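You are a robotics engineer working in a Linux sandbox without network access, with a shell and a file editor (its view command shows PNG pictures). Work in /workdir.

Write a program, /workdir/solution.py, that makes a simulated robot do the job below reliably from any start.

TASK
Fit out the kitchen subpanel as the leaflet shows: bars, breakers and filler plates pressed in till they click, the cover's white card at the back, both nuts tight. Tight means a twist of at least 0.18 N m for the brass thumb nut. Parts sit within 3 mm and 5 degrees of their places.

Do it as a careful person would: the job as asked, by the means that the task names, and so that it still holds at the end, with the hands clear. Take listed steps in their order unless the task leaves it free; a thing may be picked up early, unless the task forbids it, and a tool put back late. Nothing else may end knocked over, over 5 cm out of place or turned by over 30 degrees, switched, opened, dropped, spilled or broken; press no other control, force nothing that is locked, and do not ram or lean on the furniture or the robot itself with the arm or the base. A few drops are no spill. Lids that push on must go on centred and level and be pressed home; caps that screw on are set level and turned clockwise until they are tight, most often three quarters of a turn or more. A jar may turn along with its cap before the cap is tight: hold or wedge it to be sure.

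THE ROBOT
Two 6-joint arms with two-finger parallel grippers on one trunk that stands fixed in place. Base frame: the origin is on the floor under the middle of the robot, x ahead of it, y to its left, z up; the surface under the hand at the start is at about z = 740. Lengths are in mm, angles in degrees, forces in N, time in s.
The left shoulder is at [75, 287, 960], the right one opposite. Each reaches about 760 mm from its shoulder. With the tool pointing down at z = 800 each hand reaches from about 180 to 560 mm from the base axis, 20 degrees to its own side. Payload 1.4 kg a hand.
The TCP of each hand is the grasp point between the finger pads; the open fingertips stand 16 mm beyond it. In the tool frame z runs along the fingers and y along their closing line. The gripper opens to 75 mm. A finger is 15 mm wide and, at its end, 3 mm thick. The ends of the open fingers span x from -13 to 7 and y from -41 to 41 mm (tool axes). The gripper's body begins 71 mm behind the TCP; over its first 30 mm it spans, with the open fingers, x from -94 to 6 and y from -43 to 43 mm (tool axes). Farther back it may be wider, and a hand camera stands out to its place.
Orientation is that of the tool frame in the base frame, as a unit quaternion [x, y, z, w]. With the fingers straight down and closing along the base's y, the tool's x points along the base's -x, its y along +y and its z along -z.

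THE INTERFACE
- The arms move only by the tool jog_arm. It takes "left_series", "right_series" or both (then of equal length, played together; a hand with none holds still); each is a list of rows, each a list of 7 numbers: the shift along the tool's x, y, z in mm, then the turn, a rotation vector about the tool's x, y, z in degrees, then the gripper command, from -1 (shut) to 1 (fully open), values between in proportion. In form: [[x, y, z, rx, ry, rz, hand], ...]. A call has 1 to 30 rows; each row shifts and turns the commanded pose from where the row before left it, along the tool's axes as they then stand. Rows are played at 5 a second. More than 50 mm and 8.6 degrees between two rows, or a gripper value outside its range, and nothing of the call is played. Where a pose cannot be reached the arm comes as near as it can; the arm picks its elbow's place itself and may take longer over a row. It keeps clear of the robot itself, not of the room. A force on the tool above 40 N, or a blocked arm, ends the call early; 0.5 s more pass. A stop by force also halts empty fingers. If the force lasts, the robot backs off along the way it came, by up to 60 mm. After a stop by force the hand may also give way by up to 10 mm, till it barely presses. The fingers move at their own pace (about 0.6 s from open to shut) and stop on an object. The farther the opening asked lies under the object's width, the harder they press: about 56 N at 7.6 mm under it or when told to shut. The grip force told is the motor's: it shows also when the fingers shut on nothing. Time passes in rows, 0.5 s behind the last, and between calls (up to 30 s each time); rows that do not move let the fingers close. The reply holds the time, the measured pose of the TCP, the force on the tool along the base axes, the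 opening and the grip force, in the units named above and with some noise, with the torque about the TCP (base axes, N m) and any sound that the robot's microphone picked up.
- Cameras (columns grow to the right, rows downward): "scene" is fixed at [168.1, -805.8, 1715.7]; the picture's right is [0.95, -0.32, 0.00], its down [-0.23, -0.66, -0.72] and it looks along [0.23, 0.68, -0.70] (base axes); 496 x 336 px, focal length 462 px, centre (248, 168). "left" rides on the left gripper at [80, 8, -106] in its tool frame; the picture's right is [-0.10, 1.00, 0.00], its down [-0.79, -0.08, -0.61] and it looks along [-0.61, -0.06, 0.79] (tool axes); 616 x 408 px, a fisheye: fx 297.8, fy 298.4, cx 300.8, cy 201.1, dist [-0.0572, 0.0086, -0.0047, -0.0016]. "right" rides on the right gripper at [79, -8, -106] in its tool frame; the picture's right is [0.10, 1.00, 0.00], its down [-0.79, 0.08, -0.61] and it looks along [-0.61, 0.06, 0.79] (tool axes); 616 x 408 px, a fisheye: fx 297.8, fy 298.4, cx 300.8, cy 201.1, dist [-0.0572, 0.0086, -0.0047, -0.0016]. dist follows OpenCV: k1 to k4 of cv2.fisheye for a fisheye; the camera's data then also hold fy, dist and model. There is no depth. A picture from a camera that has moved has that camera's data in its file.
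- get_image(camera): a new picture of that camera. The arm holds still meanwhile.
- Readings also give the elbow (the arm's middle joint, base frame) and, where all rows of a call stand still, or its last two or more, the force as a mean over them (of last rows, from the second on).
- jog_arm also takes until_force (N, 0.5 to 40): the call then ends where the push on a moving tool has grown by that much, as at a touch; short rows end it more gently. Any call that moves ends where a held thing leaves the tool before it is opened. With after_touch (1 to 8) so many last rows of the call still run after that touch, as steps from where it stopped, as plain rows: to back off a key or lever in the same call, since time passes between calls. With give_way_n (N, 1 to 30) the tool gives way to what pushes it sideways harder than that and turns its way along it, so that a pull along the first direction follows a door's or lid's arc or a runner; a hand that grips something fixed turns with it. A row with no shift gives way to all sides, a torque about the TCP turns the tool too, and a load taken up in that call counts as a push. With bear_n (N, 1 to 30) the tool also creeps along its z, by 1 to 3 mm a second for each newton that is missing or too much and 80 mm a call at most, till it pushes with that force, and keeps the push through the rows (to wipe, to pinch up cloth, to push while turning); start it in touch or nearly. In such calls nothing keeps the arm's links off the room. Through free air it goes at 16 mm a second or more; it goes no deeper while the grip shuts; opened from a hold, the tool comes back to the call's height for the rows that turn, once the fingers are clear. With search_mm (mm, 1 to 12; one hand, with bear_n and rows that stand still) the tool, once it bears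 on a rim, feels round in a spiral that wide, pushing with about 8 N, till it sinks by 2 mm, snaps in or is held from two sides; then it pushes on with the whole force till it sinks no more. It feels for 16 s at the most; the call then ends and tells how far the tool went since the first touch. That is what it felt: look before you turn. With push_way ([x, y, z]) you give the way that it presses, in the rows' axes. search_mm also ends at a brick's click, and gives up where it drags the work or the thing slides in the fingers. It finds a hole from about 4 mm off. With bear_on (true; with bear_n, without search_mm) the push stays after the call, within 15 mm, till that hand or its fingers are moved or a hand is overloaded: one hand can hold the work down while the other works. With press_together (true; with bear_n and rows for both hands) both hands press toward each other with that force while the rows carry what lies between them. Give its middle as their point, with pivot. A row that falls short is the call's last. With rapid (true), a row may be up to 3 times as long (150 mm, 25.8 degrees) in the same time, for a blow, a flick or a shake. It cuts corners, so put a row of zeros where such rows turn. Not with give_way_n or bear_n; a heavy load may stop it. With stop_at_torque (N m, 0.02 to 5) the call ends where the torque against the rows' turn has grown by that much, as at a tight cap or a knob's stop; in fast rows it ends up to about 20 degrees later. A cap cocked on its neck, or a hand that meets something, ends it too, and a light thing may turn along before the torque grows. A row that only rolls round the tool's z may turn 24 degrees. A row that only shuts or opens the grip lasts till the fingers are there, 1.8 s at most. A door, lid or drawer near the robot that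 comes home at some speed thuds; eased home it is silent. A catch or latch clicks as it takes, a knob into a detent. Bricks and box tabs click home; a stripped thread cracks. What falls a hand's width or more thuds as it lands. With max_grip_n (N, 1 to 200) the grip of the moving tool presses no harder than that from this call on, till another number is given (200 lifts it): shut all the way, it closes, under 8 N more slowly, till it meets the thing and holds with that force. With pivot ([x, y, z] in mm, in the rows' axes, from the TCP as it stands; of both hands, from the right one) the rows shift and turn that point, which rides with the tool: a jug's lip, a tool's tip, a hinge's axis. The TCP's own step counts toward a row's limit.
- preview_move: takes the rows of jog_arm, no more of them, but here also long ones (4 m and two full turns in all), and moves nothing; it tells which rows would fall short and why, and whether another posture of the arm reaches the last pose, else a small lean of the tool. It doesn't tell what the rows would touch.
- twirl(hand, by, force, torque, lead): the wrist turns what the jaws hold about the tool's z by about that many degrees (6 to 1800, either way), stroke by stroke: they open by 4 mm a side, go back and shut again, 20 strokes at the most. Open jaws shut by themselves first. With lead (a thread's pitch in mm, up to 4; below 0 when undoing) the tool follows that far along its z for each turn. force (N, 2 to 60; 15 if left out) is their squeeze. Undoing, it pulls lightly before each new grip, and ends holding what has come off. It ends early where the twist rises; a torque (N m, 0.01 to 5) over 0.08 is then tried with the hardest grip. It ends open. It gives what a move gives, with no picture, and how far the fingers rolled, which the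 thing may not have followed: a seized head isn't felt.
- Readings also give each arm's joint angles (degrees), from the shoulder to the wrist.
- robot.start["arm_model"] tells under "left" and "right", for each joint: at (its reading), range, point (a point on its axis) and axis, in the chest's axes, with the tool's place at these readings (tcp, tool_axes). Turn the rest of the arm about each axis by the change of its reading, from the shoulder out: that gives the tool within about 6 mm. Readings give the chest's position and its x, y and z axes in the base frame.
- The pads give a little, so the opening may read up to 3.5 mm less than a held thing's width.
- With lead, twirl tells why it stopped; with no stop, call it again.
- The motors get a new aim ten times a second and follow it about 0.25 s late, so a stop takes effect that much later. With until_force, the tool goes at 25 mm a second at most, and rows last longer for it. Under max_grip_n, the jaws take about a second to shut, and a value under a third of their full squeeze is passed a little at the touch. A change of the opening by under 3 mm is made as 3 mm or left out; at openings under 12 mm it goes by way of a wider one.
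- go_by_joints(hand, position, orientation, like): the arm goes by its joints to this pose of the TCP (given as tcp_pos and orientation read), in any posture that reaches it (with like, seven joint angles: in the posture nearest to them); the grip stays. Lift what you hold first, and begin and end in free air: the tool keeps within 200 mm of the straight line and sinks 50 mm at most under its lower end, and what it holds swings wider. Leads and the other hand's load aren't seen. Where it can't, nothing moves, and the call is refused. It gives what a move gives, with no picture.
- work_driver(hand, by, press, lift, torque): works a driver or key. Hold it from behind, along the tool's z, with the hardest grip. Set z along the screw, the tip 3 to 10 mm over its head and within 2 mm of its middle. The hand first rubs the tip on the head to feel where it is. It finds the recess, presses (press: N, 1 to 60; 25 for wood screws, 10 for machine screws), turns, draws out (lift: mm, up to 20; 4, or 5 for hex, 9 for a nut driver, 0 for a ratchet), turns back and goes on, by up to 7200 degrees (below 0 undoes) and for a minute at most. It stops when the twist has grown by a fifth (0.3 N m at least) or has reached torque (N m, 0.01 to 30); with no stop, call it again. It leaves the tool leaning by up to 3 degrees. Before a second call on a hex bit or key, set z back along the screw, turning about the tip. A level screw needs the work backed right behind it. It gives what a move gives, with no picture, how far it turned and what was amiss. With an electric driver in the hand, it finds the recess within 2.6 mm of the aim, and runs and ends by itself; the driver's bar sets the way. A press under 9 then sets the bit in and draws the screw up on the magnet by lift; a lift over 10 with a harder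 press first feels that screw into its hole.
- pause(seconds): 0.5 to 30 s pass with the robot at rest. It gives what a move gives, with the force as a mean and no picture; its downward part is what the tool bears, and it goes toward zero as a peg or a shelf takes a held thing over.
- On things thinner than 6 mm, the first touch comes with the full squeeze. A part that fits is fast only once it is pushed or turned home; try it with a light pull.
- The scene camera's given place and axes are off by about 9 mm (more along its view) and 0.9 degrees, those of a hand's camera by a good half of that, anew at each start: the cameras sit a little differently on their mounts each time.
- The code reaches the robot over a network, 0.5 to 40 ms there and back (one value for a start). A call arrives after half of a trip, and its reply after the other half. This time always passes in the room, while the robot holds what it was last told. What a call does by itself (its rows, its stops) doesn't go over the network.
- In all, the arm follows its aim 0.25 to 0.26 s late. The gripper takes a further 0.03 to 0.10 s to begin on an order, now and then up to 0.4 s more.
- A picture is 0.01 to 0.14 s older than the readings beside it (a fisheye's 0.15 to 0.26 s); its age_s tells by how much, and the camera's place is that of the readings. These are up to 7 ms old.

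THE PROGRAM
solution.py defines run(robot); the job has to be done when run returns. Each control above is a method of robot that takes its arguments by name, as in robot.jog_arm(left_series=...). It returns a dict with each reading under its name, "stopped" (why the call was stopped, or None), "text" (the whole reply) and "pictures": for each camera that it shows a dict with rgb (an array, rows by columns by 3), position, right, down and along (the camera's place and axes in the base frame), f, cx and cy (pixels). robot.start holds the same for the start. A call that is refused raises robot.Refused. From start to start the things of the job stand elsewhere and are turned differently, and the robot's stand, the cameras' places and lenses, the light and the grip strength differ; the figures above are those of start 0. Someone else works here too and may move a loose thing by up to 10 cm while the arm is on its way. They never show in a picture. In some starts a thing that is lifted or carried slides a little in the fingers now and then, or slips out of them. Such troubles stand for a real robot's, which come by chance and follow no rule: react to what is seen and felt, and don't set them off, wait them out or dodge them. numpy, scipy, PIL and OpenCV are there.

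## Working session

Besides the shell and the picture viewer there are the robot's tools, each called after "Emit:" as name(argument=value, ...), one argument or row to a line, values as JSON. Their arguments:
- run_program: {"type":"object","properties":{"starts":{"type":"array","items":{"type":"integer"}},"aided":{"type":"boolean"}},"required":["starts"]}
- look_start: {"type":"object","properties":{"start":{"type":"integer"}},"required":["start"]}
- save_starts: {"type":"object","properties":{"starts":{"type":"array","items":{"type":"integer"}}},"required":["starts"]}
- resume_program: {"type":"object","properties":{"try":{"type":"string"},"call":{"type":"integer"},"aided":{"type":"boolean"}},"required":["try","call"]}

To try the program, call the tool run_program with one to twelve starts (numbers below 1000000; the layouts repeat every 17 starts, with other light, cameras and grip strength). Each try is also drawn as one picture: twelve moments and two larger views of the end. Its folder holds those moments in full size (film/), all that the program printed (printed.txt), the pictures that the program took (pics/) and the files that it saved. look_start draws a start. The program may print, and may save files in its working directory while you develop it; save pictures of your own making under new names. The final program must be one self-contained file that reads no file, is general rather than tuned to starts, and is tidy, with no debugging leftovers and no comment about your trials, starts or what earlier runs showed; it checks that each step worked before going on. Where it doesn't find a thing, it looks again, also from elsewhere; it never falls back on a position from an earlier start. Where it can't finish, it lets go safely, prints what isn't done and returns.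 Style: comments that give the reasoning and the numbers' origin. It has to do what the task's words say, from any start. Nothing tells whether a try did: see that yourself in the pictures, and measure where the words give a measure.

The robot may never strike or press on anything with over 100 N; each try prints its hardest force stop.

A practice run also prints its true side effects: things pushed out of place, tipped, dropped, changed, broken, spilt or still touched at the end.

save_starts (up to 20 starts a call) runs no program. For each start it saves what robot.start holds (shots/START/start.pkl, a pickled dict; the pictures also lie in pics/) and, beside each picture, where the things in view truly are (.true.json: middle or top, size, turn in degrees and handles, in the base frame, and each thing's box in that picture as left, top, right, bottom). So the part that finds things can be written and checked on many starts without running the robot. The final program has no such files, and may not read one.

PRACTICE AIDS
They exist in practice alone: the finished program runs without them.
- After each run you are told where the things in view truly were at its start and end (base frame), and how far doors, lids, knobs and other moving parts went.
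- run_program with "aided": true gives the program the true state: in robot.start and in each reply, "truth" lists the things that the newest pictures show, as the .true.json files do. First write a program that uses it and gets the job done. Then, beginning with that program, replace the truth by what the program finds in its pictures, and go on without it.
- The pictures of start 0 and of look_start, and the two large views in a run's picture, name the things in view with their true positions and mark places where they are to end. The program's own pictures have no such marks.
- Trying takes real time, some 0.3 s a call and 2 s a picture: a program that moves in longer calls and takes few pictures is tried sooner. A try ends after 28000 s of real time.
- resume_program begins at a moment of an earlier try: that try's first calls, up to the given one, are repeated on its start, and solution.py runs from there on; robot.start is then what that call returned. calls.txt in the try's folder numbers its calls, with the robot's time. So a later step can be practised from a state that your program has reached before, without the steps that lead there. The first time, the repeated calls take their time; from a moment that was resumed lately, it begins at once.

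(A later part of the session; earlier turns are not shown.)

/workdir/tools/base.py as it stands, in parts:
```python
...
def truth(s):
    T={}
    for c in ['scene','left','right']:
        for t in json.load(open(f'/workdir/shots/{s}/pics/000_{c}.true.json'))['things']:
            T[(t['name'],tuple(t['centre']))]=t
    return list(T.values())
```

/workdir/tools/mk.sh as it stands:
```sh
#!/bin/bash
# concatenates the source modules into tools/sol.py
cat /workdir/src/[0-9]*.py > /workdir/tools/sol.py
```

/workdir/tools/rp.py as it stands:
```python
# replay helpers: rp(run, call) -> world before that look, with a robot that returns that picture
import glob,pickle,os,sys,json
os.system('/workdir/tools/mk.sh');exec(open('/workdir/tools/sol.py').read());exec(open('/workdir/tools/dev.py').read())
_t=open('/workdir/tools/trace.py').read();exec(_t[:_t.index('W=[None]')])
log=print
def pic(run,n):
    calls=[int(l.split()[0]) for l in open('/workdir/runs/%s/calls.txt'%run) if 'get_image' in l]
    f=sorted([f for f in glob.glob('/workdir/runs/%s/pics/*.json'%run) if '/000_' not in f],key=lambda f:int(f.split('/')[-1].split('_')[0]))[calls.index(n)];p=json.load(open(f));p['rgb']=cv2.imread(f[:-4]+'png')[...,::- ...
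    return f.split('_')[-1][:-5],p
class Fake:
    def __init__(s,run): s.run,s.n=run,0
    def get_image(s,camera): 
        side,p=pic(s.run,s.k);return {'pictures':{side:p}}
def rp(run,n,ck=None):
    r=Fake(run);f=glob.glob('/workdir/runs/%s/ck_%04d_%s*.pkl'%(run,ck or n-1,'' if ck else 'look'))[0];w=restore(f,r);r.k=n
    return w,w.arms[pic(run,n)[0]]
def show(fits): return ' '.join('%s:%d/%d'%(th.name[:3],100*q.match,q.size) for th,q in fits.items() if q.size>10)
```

```bash
cd /workdir; cat src/80_plan.py
```

```text
# ---------------------------------------------------------------------------------------------
# Free space
# ---------------------------------------------------------------------------------------------


@functools.cache
def skin(shape, count=300):
    """Points on a shape's edges and faces."""
    return np.float32(np.vstack([shape.points, Dots(shape, count).points]))


def finger_points(tools, openings):
    """For each pose of the tool, points on both fingers at each of its openings."""
    aside = np.float32(tools[:, None, None, :3, Y] * openings[:, :, None, None] / 2)
    points = [carry(np.float32(tools), skin(FINGERS[sign], 80))[:, None] + sign * aside for sign in (-1, 1)]
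    return np.concatenate(points, 1).reshape(len(tools), -1, 3)


class Terrain:
    """The height of the highest thing on each square mm. What is clear of it can be lifted straight up."""

    CORNER, SIZE = np.array([-120, -950]), (1100, 1900)
    TIGHT, ROOMY, WIDE = 1, 4, 10  # margins, mm: the least for fingers, what they should have, and that for all else

    def __init__(self, bodies):
        self.heights = np.full(self.SIZE, TABLE, np.float32)
        for body in [*bodies, Body(SHOULDER_PLATE, np.eye(4))]:
            self.stamp(body.shape, body.pose)
        self.widened = {margin: cv2.dilate(self.heights, np.uint8(np.hypot(*np.indices([2 * margin + 1] * 2) - margin) < margin + 0.5))
                        for margin in (self.TIGHT, self.ROOMY, self.WIDE)}

    def stamp(self, shape, pose):
        for planes, corners in zip(np.split(shape.planes @ inverse(pose), shape.first_plane[1:]), shape.solids):
            rows, columns = (slice(cells.min(), cells.max() + 1) for cells in self.cells(carry(pose, corners)))
            x, y = (cells + corner for cells, corner in zip(np.ogrid[rows, columns], self.CORNER))
            tops, bottoms = [], []
            for a, b, c, d in planes:
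                (bottoms if c < 0 else tops).append(-(a * x + b * y + d) / np.copysign(abs(c) + 1e-9, c + 0.0))
            top, patch = np.min(tops, 0), self.heights[rows, columns]
            np.maximum(patch, top, out=patch, where=top > np.max(bottoms, 0))

    def cells(self, points):
        return tuple(np.clip((points[..., k] + np.float32(0.5 - self.CORNER[k])).astype(np.int32), 0, self.SIZE[k] - 1) for k in (X, Y))

    def clearance(self, points, margin):
        """The least height of each set of points over whatever is within the margin of them."""
        return (points[..., Z] - self.widened[margin][self.cells(points)]).min(-1)

    def crowding(self, tools, widths, openings, least=1.0):
        """A cost for each grasp: none where the hand has room to close, infinite where it would strike something.

        least is the height that the fingers must keep, for all grasps or for each; the hand's body keeps thrice that.
        """
        least = np.broadcast_to(least, len(tools))
        room = self.clearance(carry(np.float32(tools), skin(PALM, 500)), self.WIDE)
        cost = np.where(room > np.maximum(3 * least, 0.5), 0, np.inf)
        for some in np.array_split(np.flatnonzero(cost == 0), len(tools) // 100 + 1):
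            if len(some):
                points = finger_points(tools[some], np.linspace(widths[some], openings[some], 3).T)
                clear = [self.clearance(points, margin) > least[some] for margin in (self.ROOMY, self.TIGHT)]
                cost[some] = np.select(clear, [0, 0.25], np.inf)
        return cost


# ---------------------------------------------------------------------------------------------
# Grasps
# ---------------------------------------------------------------------------------------------

ACROSS = {X: turn(Z, 90), Y: np.eye(4), Z: turn(X, 90)}  # turns that lay the tool's closing line along an axis
GAPE = 14.0  # the fingers come down this much wider than the part: twice their error of aim, and as much again
PAD = np.array([(x, 0, z) for z in np.arange(14.5, -8, -1.5) for x in np.arange(5.2, 0.89 * z - 18.2, -1.5)])


def handles(name):
    """Where a part has two parallel faces: closing line, width, points between them, finger depths, and a cost."""
    if name.endswith("breaker"):
        sides, width = [(0, 0, 50), (0, 0, 28), (0, -24, 28), (0, 24, 28)], 36.6 if name == "black breaker" else 17.6
        return [(ACROSS[Y], 41.8, [(-4, 0, 51), (0, 0, 51), (4, 0, 51), (0, 0, 53)], (2.5, 5), 0),
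                (ACROSS[X], width, sides, (8,), 0),
                (ACROSS[Z], 57.6, [(0, -9, 28.8)], (3, 6), 0.4),
                (ACROSS[Z], 44.2, [(x, y, 22) for x in {0, round(width / 2 - 8.8), round(8.8 - width / 2)} for y in (-31, 31)], (3, 6), 0.2)]
    if name.endswith("bar"):
        hole = KINDS[name].shape.high[X] - 7
        along = np.array([0, -1, 1]) * (hole - 20)
        ends = [(ACROSS[X], 2 * hole - 20.4, [(0, 0, 19)], (0, 3), 0.1), (ACROSS[X], 2 * hole - 16.2, [(0, 0, 11)], (2, 5), 0.2)]
        return [(ACROSS[Y], 15.8, [(x, 0, 7) for x in along], (1, 4.5), 0),
                (ACROSS[Y], 12.2, [(x, 0, 18.5) for x in along], (0, 2.5), 0.3),
                (ACROSS[Z], 23.5, [(x, 0, 11.75) for x in along], (1, 4.5), 0.1),
                (ACROSS[Z], 7.6, [(x, 0, 3.8) for x in (-hole - 2, hole + 2)], (1, 4.5), 0.4),
                *[handle for handle in ends if handle[1] < 66]]
    if name == "filler":
        return [(ACROSS[Y], 48.8, [(0, 0, 11)], (0, 2, 6), 0), (ACROSS[X], 17.6, [(0, 0, 11)], (2, 6), 0),
                (ACROSS[Z], 15, [(0, 0, 7.5)], (2, 6), 0.1)]
    if name == "nut":
        return [*[(turn(Z, angle), 25.2, [(0, 0, 11)], (2.5, 6), 0) for angle in range(0, 180, 15)],
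                (ACROSS[Z], 16, [(0, 0, 8)], (6,), 0.1)]
    # The cover hangs from one knob. Only pads that close along its length bear its weight's torque without creeping.
    return [(turn(Z, 90 + angle), 21.2, [(-120, 0, 14), (120, 0, 14)], (7, 9.5), abs(angle) / 100) for angle in range(-20, 21, 10)]


Grasps = collections.namedtuple("Grasps", "pose width cost family")  # arrays; the tool's pose is in the part's frame


def distances(shape, points):
    """Like shape.distance for any array of points, but quick, since it gives 2 mm for all that are farther off."""
    near = ((points > shape.low - 2) & (points < shape.high + 2)).all(-1)
    result = np.full(near.shape, 2.0)
    result[near] = np.hstack([shape.distance(some) for some in np.array_split(points[near], near.sum() // 20000 + 1)])
    return result


def pad_area(shape, tools, widths):
    """The lesser of the areas (square mm) in which the two pads meet the shape when they are that far apart."""
    pads = [carry(tools @ shift(y=sign * widths / 2), PAD) for sign in (-1, 1)]
    return np.sum(distances(shape, np.array(pads)) < 0.6, -1).min(0) * 1.5**2


@functools.cache
def grasps(name):
    """Every 10 degrees round each closing line, both ways round, where the pads meet the part and nothing else does."""
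    shape, found = KINDS[name].core, []
    for family, (across, width, aims, depths, cost) in enumerate(handles(name)):
        for aim, depth in itertools.product(aims, depths):
            tools = shift(*aim) @ across @ turn(Y, np.arange(0, 360, 10).repeat(2)) @ turn(Z, 36 * [0, 180]) @ shift(z=depth - FINGER_TIP)
            hand = np.hstack([finger_points(tools, np.full((len(tools), 1), width + 3.2)), carry(np.float32(tools), skin(PALM, 500))])
            area, lever = pad_area(shape, tools, width), np.linalg.norm(aim - shape.middle)
            found += [(tools[k], width, cost + 20 / area[k] + lever / 80, family)
                      for k in np.flatnonzero((distances(shape, hand).min(1) > 1.4) & (area > 30))]
    return Grasps(*map(np.array, zip(*found)))


# ---------------------------------------------------------------------------------------------
# Routes: a part may have to be set down and taken anew, to change hands or to be turned
# ---------------------------------------------------------------------------------------------

# grasp is how the part will sit in the hand, approach how the hand comes to it; they differ if it is taken askew.
Hop = collections.namedtuple("Hop", "arm grasp approach width opening family target final")
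STEEPEST = -0.33  # no tool leans farther than 70 degrees: its body would be on the bench


def strain(arm, tools, rise=0, least=2.0):
    """A cost for each pose of the tool: it grows with the tool's lean and toward the joints' limits."""
    cost = np.full(len(tools), np.inf)
    near = np.flatnonzero((tools[:, Z, Z] < STEEPEST) & (np.linalg.norm(tools[:, :2, 3] - arm.base[:2, 3], axis=1) < 750))
    angles = np.array([arm.motor_angles(shift(z=height) @ tools[near]) for height in {0, rise}])
    room = joint_room(angles).min(0)
    cost[near] = 1 + tools[near, Z, Z] + 0.6 * np.exp(-np.abs(room) / 4)
    cost[near[room < np.broadcast_to(least, len(tools))[near]]] = np.inf
    return cost


class Router:
    """Finds the cheapest chain of hops from where a part is to one of its goals.

    costs[place, arm, grasp] is the price of that arm holding the part so at that place. Place 0 is
    where it is now, then come the goals, then spots to set it down. A hop keeps its arm and grasp.
    """

    def __init__(self, world, thing, failures):
        self.world, self.thing, self.arms = world, thing, list(world.arms.values())
        self.terrain, self.grasps = Terrain(world.known(thing)), grasps(thing.name)
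        self.held = thing.parent in self.arms
        if self.held:  # its present grasp comes last
            present = inverse(thing.local), thing.parent.opening + 0.6, 0, -1
            self.grasps = Grasps(*(np.append(column, [value], 0) for column, value in zip(self.grasps, present)))
        self.prices = 1 + self.grasps.cost + 0.7 * np.array([[failures[arm, k] for k in self.grasps.family] for arm in self.arms])
        self.openings = np.minimum(self.grasps.width + GAPE, 75)
        self.regrasp = self.held and failures[thing.parent, -1] > 0
        # The present grasp is measured, so it needs less of a margin. Setting down, its fingers may even meet the
        # ground first, which lets the part drop a few mm.
        self.margins = np.where(self.grasps.family < 0, 0.2, 1.0)
        self.ground_margins = np.where(self.grasps.family < 0, -3.0, 1.0)

    def costs_at(self, place, least, rise=0):
        tools = place @ self.grasps.pose
        costs = np.array([strain(arm, tools, rise, 1 + self.margins) for arm in self.arms])
        some = np.flatnonzero(costs.min(0) < np.inf)
        costs[:, some] += self.terrain.crowding(tools[some], self.grasps.width[some], self.openings[some], least[some])
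        return costs

    def costs_to_fit(self, goal, rise):
        """At its seat the camera should see the part over the walls, and be pressed over its middle. The hand's lean
        counts double; from 30 degrees on parts start to slide off their seats, and at 40 a regrasp is the lesser evil."""
        tools = goal @ self.grasps.pose
        sight = carry(tools, np.linspace(self.arms[0].mount[:3, 3] * (1, 0, 1), (12, 0, -8), 40))
        costs = 2 * self.costs_at(goal, self.margins, rise) + 0.3 * (self.terrain.clearance(sight, Terrain.TIGHT) < 0)
        costs += 9 * np.maximum(tools[:, Z, Z] + 0.87, 0)
        costs += np.linalg.norm(carry(self.grasps.pose, (0, 0, 10))[:, :2], axis=1) / 40 * (not self.thing.kind.large)
        costs[:, -1] += np.inf if self.regrasp else 0
        return costs

    def askew(self, costs, approaches, openings):
        """Closing fingers pull a light part round to themselves. So where a grasp can't be had, try approaches near it."""
        thing, random, count = self.thing, np.random.default_rng(0), 60000
        grasp = random.choice(np.flatnonzero((thing.pose @ self.grasps.pose)[:, Z, Z] < 0.3), count)
        skew = 50 * random.uniform(0, 1, count)
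        steps = np.c_[random.uniform(-3, 3, (count, 3)), unit(random.normal(0, (1, 0.3, 1), (count, 3))) * np.radians(skew)[:, None]]
        tries, widths = self.grasps.pose[grasp] @ nudge(steps, (0, 0, 10)), self.grasps.width[grasp]
        gapes = np.minimum(widths + GAPE + 0.4 * skew, 75)
        own = Terrain([thing])
        for number, arm in enumerate(self.arms):
            price = strain(arm, thing.pose @ tries, 15) + 0.4 + skew / 12
            some = np.flatnonzero((price < np.inf) & (costs[number, grasp] == np.inf))[:4000]
            area = pad_area(thing.kind.core, tries[some], widths[some] / 2)
            price[some] += 40 / (area + 1)
            some = some[area > 35]
            for terrain, closed in ((self.terrain, widths), (own, gapes)):
                price[some] += terrain.crowding(thing.pose @ tries[some], closed[some], gapes[some])
                some = some[price[some] < np.inf]
            for k in some[np.argsort(-price[some])]:
                costs[number, grasp[k]], approaches[number, grasp[k]], openings[number, grasp[k]] = price[k], tries[k], gapes[k]

    def spots(self, rest):
        """Poses on flat, free ground amid the job's things (there is bench there for sure), and a cost for each."""
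        world, shape, terrain, random = self.world, self.thing.shape, self.terrain, np.random.default_rng(0)
        hull = ConvexHull(np.vstack([carry(other.pose, other.shape.corners)[:, :2] for other in world.known()
                                     if other in (world.enclosure, world.cover, world.carrier)]))
        middles = random.uniform(hull.min_bound, hull.max_bound, (4000, 2))
        middles = middles[(middles @ hull.equations[:, :2].T + hull.equations[:, 2]).max(1) < -10 - shape.radius / 4]
        floors = terrain.heights[terrain.cells(middles)]
        spots = shift(*middles.T, floors) @ turn(Z, random.uniform(0, 360, len(middles))) @ shift(*-carry(rest, shape.middle)[:2]) @ rest
        points = skin(shape)[:: len(skin(shape)) // 300]
        foot = carry(np.float32(spots), points[carry(rest, points)[:, Z] < 0.5])
        highest = TABLE + 4 + (RIM if rest[Z, Z] > 0.9 else BOARD)  # what lies on its side might roll off the panel
        spots = spots[(np.abs(terrain.heights[terrain.cells(foot)] - floors[:, None]).max(1) < 0.7) & (floors < highest)]
        points = carry(np.float32(spots), points)
        cost = np.select([terrain.clearance(points, margin) > -0.7 for margin in (terrain.WIDE, terrain.ROOMY)], [0, 0.3], np.inf)
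        middles = carry(spots, shape.middle)
        cost += np.linalg.norm(middles - self.thing.middle, axis=1) / 2000 + 0.2 * (rest[Z, Z] < 0.9)
        cost += np.maximum(370 - middles[:, X], 0) / 200  # the bench ends near the robot, and what is dropped may roll
        on_cover = (np.abs(carry(inverse(world.cover.pose), middles)) < world.cover.shape.high + (0, 0, 20)).all(1)
        cost += 0.8 * on_cover * (WHITE in self.thing.kind.keys)  # should it tumble there, it would be hard to find
        return spots[cost < np.inf][:900], cost[cost < np.inf][:900]

    def rough_costs(self, spots, wanted):
        """Costs at spots that all have the part the same way up, as if there were nothing but flat ground."""
        costs = np.full((len(spots), *wanted.shape), np.inf, np.float32)
        for number, arm in enumerate(self.arms if len(spots) else ()):
            tools, ground = spots[0] @ self.grasps.pose, carry(spots[0], self.thing.shape.corners)[:, Z].min()
            corners = [carry(tools @ shift(y=sign * self.openings / 2), FINGERS[sign].corners) for sign in (-1, 1)]
            lowest = np.hstack([*corners, carry(tools, PALM.corners) - 2])[..., Z].min(1)
            some = np.flatnonzero(wanted[number] & (tools[:, Z, Z] < STEEPEST) & (lowest > ground + self.ground_margins))
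            for few in np.array_split(some, len(some) // 40 + 1):
                tools = spots[:, None] @ self.grasps.pose[few]
                costs[:, number, few] = strain(arm, tools.reshape(-1, 4, 4)).reshape(tools.shape[:2])
        return costs

    def cheapest(self, start, goals, ends, stops, wanted):
        """Price, first way (arm and grasp) and first target of the best chain, and whether that is a goal."""
        places = np.vstack([[self.thing.pose], goals, *[spots for spots, _ in stops]])
        costs = np.vstack([np.float32([start, *ends]), *[self.rough_costs(spots, wanted) for spots, _ in stops]]).reshape(len(places), -1)
        fees = np.float32(np.hstack([np.zeros(1 + len(goals)), *[fee for _, fee in stops]]))
        ways = np.flatnonzero(costs.min(0) < np.inf)
        costs, prices, unchecked = costs[:, ways], np.float32(self.prices.ravel()[ways]), set(range(1 + len(goals), len(places)))
        while len(ways):
            to_go = np.full(len(places), np.inf, np.float32)
            to_go[1:1 + len(goals)] = 0
            for _ in range(4):
                live = np.flatnonzero(to_go[1:] < np.inf) + 1
                onward = (costs[live] + to_go[live, None]).min(0) + prices
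                to_go = np.minimum(to_go, (costs + onward).min(1) + fees)
            if to_go[0] == np.inf:
                break
            chain, place = [], 0
            while to_go[place] > 0:
                way = (costs[place] + onward).argmin()
                place = (costs[1:, way] + to_go[1:]).argmin() + 1
                chain.append((np.unravel_index(ways[way], start.shape), place))
            doubtful = unchecked & {place for _, place in chain}
            if not doubtful:
                return to_go[0], chain[0][0], places[chain[0][1]], len(chain) == 1
            for place in doubtful:  # the hand's room is looked at only along promising chains
                costs[place] = np.maximum(costs[place], self.costs_at(places[place], self.ground_margins).ravel()[ways])
            unchecked -= doubtful
        return np.inf, None, None, False

    def first_hop(self, goals, ends):
        """Tries the direct way first, then one stop, then more, and only then a grasp askew or a longer drop."""
        thing, stops = self.thing, []
        if not np.isfinite(ends).any():
            return None
        start = np.full(self.prices.shape, np.inf) if self.held else self.costs_at(thing.pose, self.margins, 15)
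        if self.held:
            start[self.arms.index(thing.parent), -1] = 0
        approaches, openings = np.array([self.grasps.pose] * 2), np.array([self.openings] * 2)
        for scope, enough in enumerate((3, 5.5, 8, np.inf)):
            if scope == 1:  # it is set down upright, or lying as it does now
                stops = [self.spots(rest) for rest in np.unique([np.eye(4), thing.nearest_rest()], axis=0)]
            if scope == 3 and self.held:
                self.ground_margins[-1] = -9
            elif scope == 3 and not thing.kind.large:
                self.askew(start, approaches, openings)
            wanted = (np.minimum(start, np.min(ends, 0)) < np.inf) | (scope > 1)
            price, way, target, final = self.cheapest(start, goals, ends, stops, wanted)
            if price < enough:
                grasp, width, _, family = (column[way[1]] for column in self.grasps)
                return Hop(self.arms[way[0]], grasp, approaches[way], width, openings[way], family, target, final)
        return None

    def hop_to_seat(self, goals, rise):
        return self.first_hop(goals, [self.costs_to_fit(goal, rise) for goal in goals])

    def hop_upright(self):
        """The long bar, if on its side, offers no faces by which to stand it up: a finger would be under it.
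        So it is held by the tab at one end and set on the edge of the other, as flat as the hand's lean allows."""
        end, goals, ends = self.thing.shape.high[X], [], []
        spots, fees = self.spots(np.eye(4))
        by_tab = np.abs(carry(self.grasps.pose, (0, 0, FINGER_TIP))[:, X]) > end - 12
        for (spot, fee), k, slope, fall in itertools.product(zip(spots[:150], fees), (-1, 1), (27, 33), (0, 22)):
            goals.append(spot @ shift(k * end, 0, 1) @ turn(Y, k * slope) @ shift(-k * end))
            # The hand then opens to 50 mm and sinks till its lower finger is down, or nearly: that end may fall a little.
            sinks = 2 * end * np.sin(np.radians(slope)) - 25 - fall
            costs = self.costs_at(shift(z=-sinks) @ goals[-1], self.margins, sinks)
            ends.append(np.where(by_tab, costs + fee + (slope - 27 + fall) / 40, np.inf))
        hop = self.first_hop(np.array(goals), ends)
        return hop and hop._replace(final=False)

    def hop_into_the_open(self):
        """To a roomy spot where it can stay: neither on the enclosure or the cover, nor close to them."""
        goals, fees = self.spots(np.eye(4))
        away = [np.linalg.norm(goals[:, :2, 3] - other.middle[:2], axis=1) > other.shape.radius + 40
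                for other in (self.world.enclosure, self.world.cover)]
        goals = goals[[k for k in np.argsort(fees) if away[0][k] and away[1][k]][:60]]
        hop = self.first_hop(goals, [self.costs_at(goal, self.ground_margins) for goal in goals])
        return hop and hop._replace(final=False)
```

```bash
cd /workdir; cat src/60_arm.py; cat tools/trace.py tools/t57.py tools/t58.py
```

```text
# ---------------------------------------------------------------------------------------------
# The arms
# ---------------------------------------------------------------------------------------------

# The motors' readings miss the true joint angles by an offset, by play in the gears and by sag under
# gravity; the arm's base and the hand are a little off too. The sizes of these errors come from
# fitting this model to camera poses seen in pictures, which it then gives to 1 mm and 0.2 degrees.
OFFSETS, LOOSE, SAG, BASE, HAND = (slice(6 * k, 6 * k + 6) for k in range(5))
PLAY = np.array([0.08, 0.07, 0.12, 0.15, 0.15, 0.15])  # degrees
ARM_DOUBT = np.r_[[0.8, 1.0, 1.0, 2.5, 2.0, 3.5], PLAY, [0, 0.05, 0.15, 0.4, 0.4, 0],
                  [9, 6, 7], np.radians([0.4, 1.0, 0]), [0.7, 0.7, 0.7], np.radians([0.3, 0.3, 0])]
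USUAL_SAG = (0, 0, 0.1, 0.6, 0.6, 0)  # degrees for each N m
LINK_MASSES = (0.0, 1.2, 1.0, 0.35, 0.35, 0.7)  # kg, rough: they only scale the sag
LINK_MIDDLES = ((0, 0, 0), (0, 0, 132), (122, 0, 30), (0, 0, 0), (0, 0, 0), (-4, 0, -56))
STIFFNESS = np.array([80, 80, 80, 10, 10, 10])  # of the joints, N m to the radian, measured by pushing on the bench
FULL_GRIP, LIGHT_GRIP = 200, 20  # N; what slips from a hard grip is shot across the bench, so parts are carried lightly


class Setback(Exception):
    """A step did not go as planned. The part is then looked at, and planned for, anew."""


class Arm:
    """One arm: its errors as far as they are known, and its moves, given as true poses of the tool."""

    def __init__(self, robot, side, belief):
        self.robot, self.side, self.belief, self.base = robot, side, belief, arm_base(side)
        s = SIDES[side]  # the camera's place in the tool frame, from the robot's description
        axes = [[-0.0975 * s, -0.787, -0.6093], [0.9952, -0.0777 * s, -0.0592 * s], [-0.0008 * s, -0.612, 0.7908]]
        self.mount = self.given_mount = make_pose(Rotation.from_matrix(axes).as_matrix(), (79.6, 7.9 * s, -105.7))
        self.bench_colour, self.pictures_taken = BENCH_COLOUR.copy(), 0
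        self.held, self.taken_at, self.grip, self.clicked = None, None, 1.0, False
        self.errors, self.angles = np.zeros(len(ARM_DOUBT)), None
        self.errors[SAG] = USUAL_SAG
        belief.join(self, np.diag(ARM_DOUBT**2))
        self.take_reading(robot.start)
        self.aim = self.read  # where the last row was meant to end

    # ----- where it truly is

    def torques(self, frames):
        """Gravity's torque on each joint, N m."""
        weights = [(carry(frame, middle), mass) for frame, middle, mass in zip(frames, LINK_MIDDLES, LINK_MASSES)]
        return np.array([
            sum(np.cross(point - frame[:3, 3], (0, 0, -9.81e-3 * mass)) for point, mass in weights[k:]) @ frame[:3, axis]
            for k, (frame, axis) in enumerate(zip(frames, JOINT_AXES))])

    def true_pose(self, read):
        angles, errors = joint_angles(self.base, read), self.errors
        sag = errors[SAG] * self.torques(joint_frames(self.base, angles))
        angles = angles + errors[OFFSETS] + errors[LOOSE] + sag
        return tool_pose(self.base @ nudge(errors[BASE]), angles) @ nudge(errors[HAND])

    @property
    def pose(self):
        if self.known_pose is None:
            self.known_pose = self.true_pose(self.read)
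        return self.known_pose

    def correct(self, step):
        self.errors = self.errors + step
        self.known_pose = None

    def twist_rows(self, about):
        frames = joint_frames(self.base, self.angles + self.errors[OFFSETS])
        joints = np.radians([twist_map(frame, about)[:, 3 + axis] for frame, axis in zip(frames, JOINT_AXES)]).T
        return self.belief.rows(self, np.hstack([
            joints, joints, joints * self.torques(frames), twist_map(self.base, about), twist_map(self.pose, about)]))

    def take_reading(self, reply):
        self.opening = reply[self.side + "_grip_width"]
        self.stand_at(make_pose(Rotation.from_quat(reply[self.side + "_orientation"]).as_matrix(), reply[self.side + "_tcp_pos"]))

    def stand_at(self, read):
        """The play of each joint that has moved is drawn anew, and the model drifts a little."""
        angles = joint_angles(self.base, read)
        moved = np.abs(angles - (angles if self.angles is None else self.angles))
        keep, noise = np.ones(len(self.errors)), np.zeros(len(self.errors))
        keep[LOOSE] = np.exp(-moved / 2)
        noise[LOOSE], noise[OFFSETS] = PLAY**2 * (1 - keep[LOOSE] ** 2), 0.005**2 * moved
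        self.belief.redefine(self, self.belief.rows(self, np.diag(keep)), np.diag(noise))
        self.errors, self.read, self.angles, self.known_pose = self.errors * keep, read, angles, None

    def doubt_more(self):
        self.belief.loosen(self, np.diag(np.isin(np.arange(len(self.errors)), np.r_[LOOSE]) * 0.5**2))

    def recall(self, read):
        """Think the arm back to an earlier reading, or forward to the present one."""
        if gap(self.read, read)[0] > 0.5:
            self.stand_at(read)

    def reading_for(self, pose):
        """What the motors have to read for the tool to be truly at this pose."""
        read = within_reach(self.base, pose @ inverse(self.pose) @ self.read)
        for _ in range(3):
            read = within_reach(self.base, read @ inverse(self.true_pose(read)) @ pose)
        return read

    def motor_angles(self, poses, longest=np.inf):
        """The same as joint angles, roughly (to half a degree) but for many poses at once."""
        return joint_angles(self.base @ nudge(self.errors[BASE]), poses, longest) - self.errors[OFFSETS]

    def rough_poses(self, angles):
        """The inverse of motor_angles."""
        return tool_pose(self.base @ nudge(self.errors[BASE]), angles + self.errors[OFFSETS])

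    def drawn_in(self, pose):
        """The pose, brought so near that the elbow is bent by 25 degrees: a straighter one crawls and sways."""
        return self.rough_poses(self.motor_angles(pose, 504))

    # ----- its camera

    def learn_bench_colour(self, features):
        """The bench fills much of every picture: follow the commonest colour near the last estimate."""
        colour = self.bench_colour
        for _ in range(4):
            bench = features[(np.abs(features - colour) < (0.06, 0.06, 1.0)).all(1)]
            if len(bench) < 1500:
                return
            colour = np.append(np.median(bench[:, :2], 0), np.percentile(bench[:, 2], 60))
        self.pictures_taken += 1
        self.bench_colour += (colour - self.bench_colour) / min(self.pictures_taken, 8)

    def picture(self):
        return View(self.robot.get_image(camera=self.side)["pictures"][self.side], self)

    def find_mount(self, views):
        """The camera sits some 4 mm and 0.3 degrees off its given place; the fingers' outline tells how."""
        half = views[0].opening / 2
        shape = Shape([(stuff, corners + (0, sign * half, 0)) for sign in (-1, 1) for stuff, corners in finger_solids(sign)], 1.5)
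        rows = np.linalg.inv(twist_map(shift(*shape.middle), self.mount[:3, 3]))
        cover = rows @ spread(3.7, 0.3) @ rows.T

        def outline(edges):
            points = shape.points[edges.samples]
            return (edges.materials == ANY).any(0) & (points[:, Z] > np.where(points[:, X] > 0, -42, -29))

        body = Body(shape, inverse(self.given_mount))
        best = max((Fit(view, body, [], cover, outline) for view in views), key=lambda fit: fit.match * fit.size)
        body.pose = body.pose @ nudge(best.step, shape.middle)
        fits = [Fit(view, body, [], cover / 100, outline) for view in views]
        stiffness = np.linalg.inv(cover)
        step = np.linalg.solve(stiffness + sum(fit.information for fit in fits),
                               sum(fit.pull for fit in fits) - stiffness @ best.step)
        self.mount = inverse(body.pose @ nudge(step, shape.middle))
        return best.match

    # ----- its moves

    def play(self, path, start=None, may_stop=False, **options):
        """Play poses, as the motors read them, one to a row if the row's limits allow. Tells whether all were played.

        Rows are steps of the command. Counted from the present reading, they make up for the arm's lag as well.
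        """
        path = [self.read if start is None else start, *path]
        path[1:] = [pose for a, b in zip(path, path[1:]) for pose in between(a, b, 48, 8.4)]
        steps = [step_of(inverse(a) @ b) for a, b in zip(path, path[1:])]
        rows = [[*step[:3].tolist(), *np.degrees(step[3:]).tolist(), self.grip] for step in steps]
        for first in range(0, len(rows), 30):
            try:
                reply = self.robot.jog_arm(**{self.side + "_series": rows[first:first + 30]}, **options)
            except self.robot.Refused as refusal:
                raise Setback(f"a move was refused: {refusal}") from None
            self.take_reading(reply)
            self.aim = self.read if reply["stopped"] else path[min(first + 30, len(rows))]
            for sound in re.findall(r"\b(?:snap|pop)\b", reply["text"]):  # a part clicks in, or is pulled out
                self.clicked = sound == "snap"
            if self.held and self.opening < 4:
                raise Setback(f"the {self.held.name} slipped out of the fingers")
            if reply["stopped"] and not may_stop:
                raise Setback(reply["stopped"])
            if reply["stopped"]:
                return False
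        return True

    def wait(self, rows, **options):
        return self.play([self.aim] * rows, self.aim, True, **options)

    def follow(self, poses, mm=25.0, **options):
        """Move the tool through these true poses, straight from one to the next."""
        path = [self.reading_for(pose) for a, b in zip([self.pose, *poses], poses) for pose in between(a, b, mm, 7.6)]
        return self.play(path + 2 * path[-1:], **options)  # still rows, since pictures are a quarter second old

    def line(self, pose, mm=25.0):
        self.follow([pose], mm)

    def home_in(self, pose, tolerance, tries=3):
        """The soft joints leave the tool up to 5 mm off; each further move takes out most of what is left."""
        for _ in range(tries):
            if np.less(gap(self.pose, pose), (tolerance, 1.5)).all():
                break
            self.line(pose)
        return gap(self.pose, pose)[0]

    def swing_angles(self, poses, mm):
        """Joint angles, row by row, that turn evenly from pose to pose, which stays within reach all the way."""
        rows = [self.angles]
        for pose in poses:
            start, end = rows[-1], joint_angles(self.base, self.reading_for(pose))
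            tools = tool_pose(self.base, np.linspace(start, end, 21))
            largest = np.max([gap(a, b) for a, b in zip(tools, tools[1:])], 0)
            rows += list(np.linspace(start, end, int(20 * max(largest / (mm, mm / 5.6))) + 2)[1:])
        return np.array(rows)

    def set_opening(self, opening, squeeze=FULL_GRIP, wait=True):
        self.grip = float(np.clip(opening / 37.5 - 1, -1, 1))
        # A jolt as the fingers meet or leave a part may stop them once.
        if wait and not any(self.wait(1, max_grip_n=squeeze) for _ in range(2)):
            raise Setback("the fingers are stopped by force")

    def ease(self):
        """Bring the command back to where the tool has got to, so that it bears on nothing."""
        self.play([self.read] * 2, self.aim, True)

    def press(self, force, rock):
        """Push straight down with that force, with the held part or else the fingertips, rocking by so many degrees; then ease off.

        The joints are springs. Each is aimed past its place by the torque that the push asks of it, which
        leaves no force to the side; a command that simply lay deeper would shove the enclosure about.
        """
        frames = joint_frames(self.base, self.angles)
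        about = carry(self.read, carry(self.held.local, self.held.shape.middle) if self.held else (0, 0, FINGER_TIP))
        levers = np.array([twist_map(frame, about)[Z, 3 + axis] for frame, axis in zip(frames, JOINT_AXES)]) / 1000
        shares = np.r_[np.linspace(0.3, 1, 8), np.ones(12 if rock else 3), 0.7, 0.4, 0.15, 0, 0]
        angles = self.angles - np.degrees(np.outer(shares, force * levers / STIFFNESS))
        axes = turn(Z, 45 * np.arange(len(shares)))[:, :3, X] * np.radians(rock) * (shares[:, None] == 1)
        path = nudge(np.c_[0 * axes, axes], about) @ tool_pose(self.base, np.clip(angles, JOINT_LOW, JOINT_HIGH))
        self.play(list(path), self.aim, True, max_grip_n=FULL_GRIP)

    def outline(self):
        """Points on the hand and its load, in the tool's frame."""
        points = [skin(PALM, 500), finger_points(np.eye(4)[None], np.array([[self.opening, 37.5 * (self.grip + 1)]]))[0]]
        return np.vstack(points + [carry(self.held.local, skin(self.held.shape))] if self.held else points)


# ---- dev tracing, checkpoints
CAP=1800
class Counted:
    truth=None
    def __init__(s,robot): s.r,s.n,s.start,s.Refused,s.last,s.pics=robot,0,robot.start,robot.Refused,robot.start,0
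    def __getattr__(s,k):
        if k.startswith('_') or k=='r': raise AttributeError(k)
        def call(**kw):
            if s.n>CAP: log('CAP');raise SystemExit
            s.n+=1;rep=getattr(s.r,k)(**kw)
            if rep.get('truth'): s.truth=rep['truth']
            if k!='get_image':
                s.last=rep;x=[l for l in rep['text'].split('\n') if 'heard' in l or 'short' in l or 'reach' in l]
                if x or rep['stopped']: log('      ! %d'%s.n,rep['stopped'] or '',' '.join(x)[:200])
            return rep
        return call
def _ids():
    d={id(k):('KINDS[%r]'%n) for n,k in KINDS.items()};d.update({id(k.shape):('KINDS[%r].shape'%n) for n,k in KINDS.items()});return d
class _P(pickle.Pickler):
    def persistent_id(s,o):
        if isinstance(o,Counted): return 'robot'
        if isinstance(o,View): return 'None'
        if id(o) in s.ids: return s.ids[id(o)]
        if isinstance(o,type) and globals().get(o.__name__) is o and o.__module__==__name__: return o.__name__
def checkpoint(w,tag):
    with open('ck_%04d_%s.pkl'%(w.robot.n,tag.replace(' ','')),'wb') as f: p=_P(f);p.ids=_ids();p.dump(w)
def restore(path,robot):
    class U(pickle.Unpickler):
        def persistent_load(s,i): return robot if i=='robot' else eval(i)
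    if robot: robot.n=int(path.split('ck_')[1].split('_')[0])
    return U(open(path,'rb')).load()
W=[None]
def stamp(): r=W[0].robot;return '[%d t%.0f c%.0f]'%(r.n,r.last['t'],time.process_time())
def wrap(cls,name,pre=None,post=None):
    f=getattr(cls,name)
    def g(s,*a,**k):
        x=pre(s,*a,**k) if pre else None
        r=f(s,*a,**k)
        if post: post(s,x,r,*a,**k)
        return r
    setattr(cls,name,g)
def force(a): return np.array(a.robot.last[a.side+'_ft_force'])
PLACE=[None]
def post_look(w,x,f,arm,*a):
    s=' '.join('%s:%d/%d'%(th.name[:3],100*q.match,q.size) for th,q in f.items() if q.size>15 and (q.match<.5 or th is arm.held or th is w.enclosure))
    h=''
    if arm.held: h='hand'+str(s6(x[1]@arm.held.local@shift(*arm.held.shape.middle)))
    if arm.held and PLACE[0] is not None: h+=' rel'+str(s6(inverse(w.enclosure.pose@PLACE[0])@arm.held.pose,arm.held.shape.middle))+' F'+str(force(arm).round())
    tr=w.robot.truth
    if tr and arm.held and PLACE[0] is not None:
        tr=tr['things'] if isinstance(tr,dict) else tr
        e=[t for t in tr if tname(t['name'])=='enclosure'];c=[t for t in tr if tname(t['name'])==arm.held.name]
        if e and c:
            E=shift(*e[0]['centre'][:2],740)@turn(Z,e[0]['yaw']);c=min(c,key=lambda t:np.linalg.norm(t['centre']-arm.held.middle))
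            h+=' TRUE'+str(carry(inverse(E),np.array(c['centre']))-carry(PLACE[0],arm.held.shape.middle))+' %s/%s'%((c['yaw']-e[0]['yaw']+90)%180-90,c['tilt'])
    log('    look %d'%w.robot.n,arm.side[0],'d%.1f/%.1f'%gap(x[0],arm.pose),s[:100],h)
    if DRAW: cv2.imwrite('o%04d.jpg'%w.robot.n,draw(w,w.view))
    else: cv2.imwrite('o%04d.jpg'%w.robot.n,w.view.image[...,::-1])
DRAW=os.path.exists('/workdir/v/DRAW')
wrap(World,'look',lambda w,arm,*a:(arm.pose,arm.held and inverse(arm.held.local@shift(*arm.held.shape.middle)),checkpoint(w,'look')),post_look)
def where(t): return '%s %s yaw%.0f tilt%.0f'%(t.name,t.middle.round(),heading(t.pose[:3,0]),180-tl(t.pose)) if t.local is not None else t.name+' ?'
wrap(World,'choose',None,lambda w,x,r,th,*a:log('   choose',r,where(th)))
wrap(World,'follow',None,lambda w,x,r,th:r and log('    follow',th.name))
wrap(World,'reconsider',lambda w,th:th.pose,lambda w,x,r,th:(gap(x,th.pose)[0]>0.01 or th in w.lost) and log('    reconsider',th in w.lost,where(th),'by %.0f/%.0f'%gap(x,th.pose,th.shape.middle)))
wrap(Router,'first_hop',lambda r,*a:time.process_time(),lambda r,x,h,*a:log('  plan %.1fs'%(time.process_time()-x),where(r.thing),h and '%s fam%d tilt%.0f>%.0f skew%.0f %s'%(h.arm.side,h.family,tl(r.thing.pose@h.approach),tl(h.target@h.grasp),gap(h.grasp,h.approach)[1],'FINAL' if h.final else str(h.target[:3,3].round())+' up%.1f'%h.target[2,2])))
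wrap(Handler,'take',lambda w,th,h:log('  take',stamp()),lambda w,x,r,th,h:log('  took',r,'w%.1f/%.1f'%(h.arm.opening,h.width),r and s6(th.local@h.grasp,(0,0,10))))
wrap(Handler,'descend',None,lambda w,x,r,arm,tool,*a:log('    down',s6(inverse(tool(0))@arm.pose),force(arm).round()))
wrap(Handler,'set_down',lambda w,a,s:(log('  set_down',stamp()),a.held)[1],lambda w,x,r,a,s:log('  lies',where(x),s6(inverse(s)@x.pose,x.shape.middle)))
wrap(Handler,'recover',lambda w:w.lost-w.sought and (log(' RECOVER',stamp(),[t.name for t in w.lost]),checkpoint(w,'lost')))
wrap(Handler,'survey',lambda w:log(' SURVEY',stamp()),lambda w,x,r:log(' surveyed',stamp(),[t.name for t in w.lost],[(a.errors[:6],np.degrees(a.errors[BASE][3:5])) for a in w.arms.values()]))
wrap(Arm,'press',lambda a,f,*k:a.pose,lambda a,x,r,f,*k:log('    press',f,'moved',(a.pose-x)[:3,3],force(a).round(),a.clicked))
wrap(Arm,'doubt_more',lambda a:log('    RETAKE'))
wrap(Handler,'put_back',lambda w,a:a.held and log('  PUT BACK',stamp()))
_ins=Fitter.insert
def ins(w,arm,seat,place):
    log('  insert',stamp(),'tilt%.0f'%tl(w.enclosure.pose@place@inverse(arm.held.local)));checkpoint(w,'held');PLACE[0]=place
    try: return _ins(w,arm,seat,place)
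    finally: PLACE[0]=None
Fitter.insert=ins
def _nm(s): return s.func.__name__.upper()+' '+getattr(s.args[0],'name','')
wrap(Handler,'persist',lambda w,s,p:'INSTALL' in _nm(s) and (log(_nm(s),stamp(),'%dMB'%(resource.getrusage(0).ru_maxrss/1024)),checkpoint(w,s.args[0].name)),lambda w,x,r,s,p:r or log('FAILED',_nm(s)))
wrap(Fitter,'draw_near',lambda w,*a:w.enclosure.pose,lambda w,x,r,*a:r or log('PULLED',stamp(),s6(w.enclosure.pose@inverse(x),x[:3,3])))
wrap(Fitter,'fetch',None,lambda w,x,r,th,f:r or log('FETCH',stamp(),where(th)))
wrap(Fitter,'longest_stroke',lambda w,n:checkpoint(w,'turn'),lambda w,x,r,n:log('  stroke',r[0].side,len(r[1]),'tilt%.0f z%.1f'%(tl(r[1][0]),r[1][0][2,3]-COVER_TOP)))
_fol=Arm.follow
def fol(a,poses,*x,**k):
    r=_fol(a,poses,*x,**k)
    if 'stop_at_torque' in k:
        n=min(W[0].named('nut'),key=lambda t:np.linalg.norm(t.middle-a.pose[:3,3]))
        log('    turned',r,'h%.1f'%(n.local[2,3]-COVER_TOP),'left %.0f'%gap(a.pose,poses[-1])[1],'off',(a.pose-poses[-1])[:3,3],force(a).round(),'Tz%.2f'%a.robot.last[a.side+'_torque'][2],a.opening)
    return r
Arm.follow=fol
_si=Setback.__init__
def si(s,m): log(' SETBACK',stamp(),m);_si(s,m)
Setback.__init__=si
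_run=run;_init=Fitter.__init__
def init(w,robot):
    if RESUME:
        old=restore(RESUME,robot);w.__dict__.update(old.__dict__)
    else: _init(w,robot)
    W[0]=w
Fitter.__init__=init
RESUME=None
def run(robot):
    try: _run(Counted(robot));log('END',stamp(),[(a.errors[:6],np.degrees(a.errors[BASE][3:5])) for a in W[0].arms.values()])
    except Exception: log(traceback.format_exc());raise
# t57.py spec... : replay first survey; spec = run folder or layout number; prints misses against the truth
exec(open('rp.py').read())
from base import truth
class St:
    def __init__(s,st): s.start=st
def get(spec):
    if '_' not in spec:
        k=int(spec);st,out=pickle.load(open(glob.glob('/workdir/runs/01[78]_start%d/survey.pkl'%(102+k))[0],'rb'));out=[(o[0],o[1]) for o in out]
    else:
        k=int(spec.split('start')[1])%17;st=pickle.load(open('/workdir/shots/%d/start.pkl'%k,'rb'))
        out=[pic(spec,n) for n in [int(l.split()[0]) for l in open('/workdir/runs/%s/calls.txt'%spec) if 'get_image' in l][:14]]
    w=Handler(St(st));V=[]
    for side,p in out: w.arms[side].opening=75;V.append(View(p,w.arms[side]))
    for a in w.arms.values(): a.find_mount([v for v in V if v.arm is a][-4:])
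    return k,w,V
def report(k,w):
    tr=truth(k);g=w.named('green breaker')[0];off=g.middle-[t for t in tr if tname(t['name'])==g.name][0]['centre'];s=''
    for th in w.things:
        c=[t for t in tr if tname(t['name'])==th.name]
        if th in w.lost: s+=' | %s LOST'%th.name;continue
        if not c: continue
        t=min(c,key=lambda t:np.linalg.norm(t['centre']-th.middle+off));d=th.middle-off*(1,1,0)-t['centre'];tilt=180-tl(th.pose)
        if np.linalg.norm(d[:2])>8 or abs(d[2])>5 or abs(tilt-t['tilt'])>15: s+=' | %s %s tilt %.0f/%.0f'%(th.name,d.round(),tilt,t['tilt'])
    return s
if __name__=='__main__':
  for spec in sys.argv[1:]:
    t0=time.process_time();k,w,V=get(spec);w.locate_first(V)
    for th in w.things:
        if th in w.lost: w.find_in(th,V)
    print(spec,'%.0fs'%(time.process_time()-t0),report(k,w),flush=True)
# t58.py run : survey replay, details for the neutral bar
exec(open('t57.py').read().split("if __name__")[0])
spec=sys.argv[1];k,w,V=get(spec);w.locate_first(V)
for th in w.things:
    if th.name=='neutral bar': break
    if th in w.lost: w.find_in(th,V)
tr=truth(k);g=w.named('green breaker')[0];off=(g.middle-[t for t in tr if tname(t['name'])==g.name][0]['centre'])*(1,1,0)
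t=[t for t in tr if tname(t['name'])==th.name][0];print(t['centre'],t['yaw'],t['tilt'],off)
P=shift(*(t['centre']+off)[:2],749)@turn(Z,t['yaw']+2)
ev=w.evidence(th,V);kind=th.kind
P2=climb(nearest_views(ev,kind.shape,P),kind.shape,P,kind.slack/4)
print('true',ranked(ev,kind,[P],1200)[1],ranked(ev,kind,[P2],1200)[1],s6(inverse(P)@P2,kind.shape.middle))
near=[p.view for p in nearest_views(ev,kind.shape,P,7)]
for Q in (P,P2):
    T=w.trial(th,Q,near,kind.slack/4);print('trial',T.match,T.size)
poses=np.vstack([guesses(ev,kind,key,(740,749)) for key in kind.keys])
for _ in range(3):
    op=candidates(ev,kind,poses)
    for p,gn in op:
        T=w.trial(th,p,[q.view for q in nearest_views(ev,kind.shape,op[0][0],7)],kind.slack/4);print(carry(p,kind.shape.middle),heading(p[:3,0]),180-tl(p),gn,T.match,T.size)
    m=carry(op[0][0],kind.shape.middle);poses=poses[np.linalg.norm(carry(poses,kind.shape.middle)-m,axis=1)>kind.shape.radius];print()
th.local=P2;w.lost.discard(th);ims=[]
for v in near[:6]:
    c=v.project(carry(inverse(v.pose),th.middle)).astype(int)
    for im in (cv2.resize(v.image[...,::-1],None,fx=3,fy=3,interpolation=cv2.INTER_CUBIC).clip(0,255).astype(np.uint8),draw(w,v,3,[th])):
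        im=cv2.copyMakeBorder(im,200,200,200,200,0);ims.append(im[3*c[1]+200-160:3*c[1]+200+160,3*c[0]+200-160:3*c[0]+200+160])
    print(w.fit(v,th,P2,spread(1,1)).match,w.fit(v,th,P2,spread(1,1)).size)
cv2.imwrite('../v/a.png',np.vstack([np.hstack(ims[i:i+4]) for i in range(0,12,4)]))
```

```bash
cd /workdir/tools; time python3 t58.py 030_start30 2>&1 | tail -30; python3 - <<'E'
exec(open('rp.py').read())
from base import truth
for t in truth(13): print(t['name'],np.round(t['centre']),t['yaw'])
E
```

```text
[580.0, -18.0, 761.0] -90.0 0 [15.   5.1  0. ]
true [773.6] [840.4] [1.3 0.5 0.1 6.7 2.8 0.9]
trial 0.5411171161384161 442.35
trial 0.531777545311501 435.95
[137.1 308.5 731. ] -87.65744937030492 82.32331132522141 2882.2205 0.25235628554725376 551.74

[ 500.3 -596.6  756.4] 46.12980639483987 98.24385795415425 2366.3147 0.23522525517871645 500.76
[ 493.7 -607.8  756.2] 68.0889062508698 114.97907206385355 2221.2249 0.22777537631317532 357.55

[137.3 368.8 734.1] -93.3366881700438 88.9179927212875 2685.1755 0.23275563365649035 549.31
[141.1 362.7 747.5] 85.41815656565272 14.822234405085368 2484.0415 0.23247861479444495 431.2

0.4412168142824301 110.28999999999999
0.615606862703778 117.72
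0.7003739174581977 78.92999999999999
0.17887044710508837 75.80000000000001
0.3715429144126485 20.060000000000002
0.759739459957109 21.03
subpanel enclosure [512. 234. 775.] -86.0
subpanel cover [453. 597. 753.] 74.0
black double breaker [324.  84. 763.] 124.0
red single breaker [505.  33. 782.] -90.0
red single breaker [ 395. -100.  782.] -90.0
yellow single breaker [505. -73. 782.] -90.0
blue single breaker [395. -45. 782.] -90.0
green single breaker [505. -20. 782.] -90.0
blue single breaker [ 395. -155.  782.] -90.0
white neutral bar [580. -18. 761.] -90.0
green ground bar [671. -96. 753.] -134.0
white filler plate [ 497. -120.  756.] -90.0
white filler plate [ 497. -170.  756.] -90.0
brass thumb nut [ 563. -156.  757.] 138.0
brass thumb nut [683. 152. 748.] -107.0
breaker carrier [490. -65. 748.] -90.0
real	0m39.169s
user	1m6.150s
sys	0m0.462s
```

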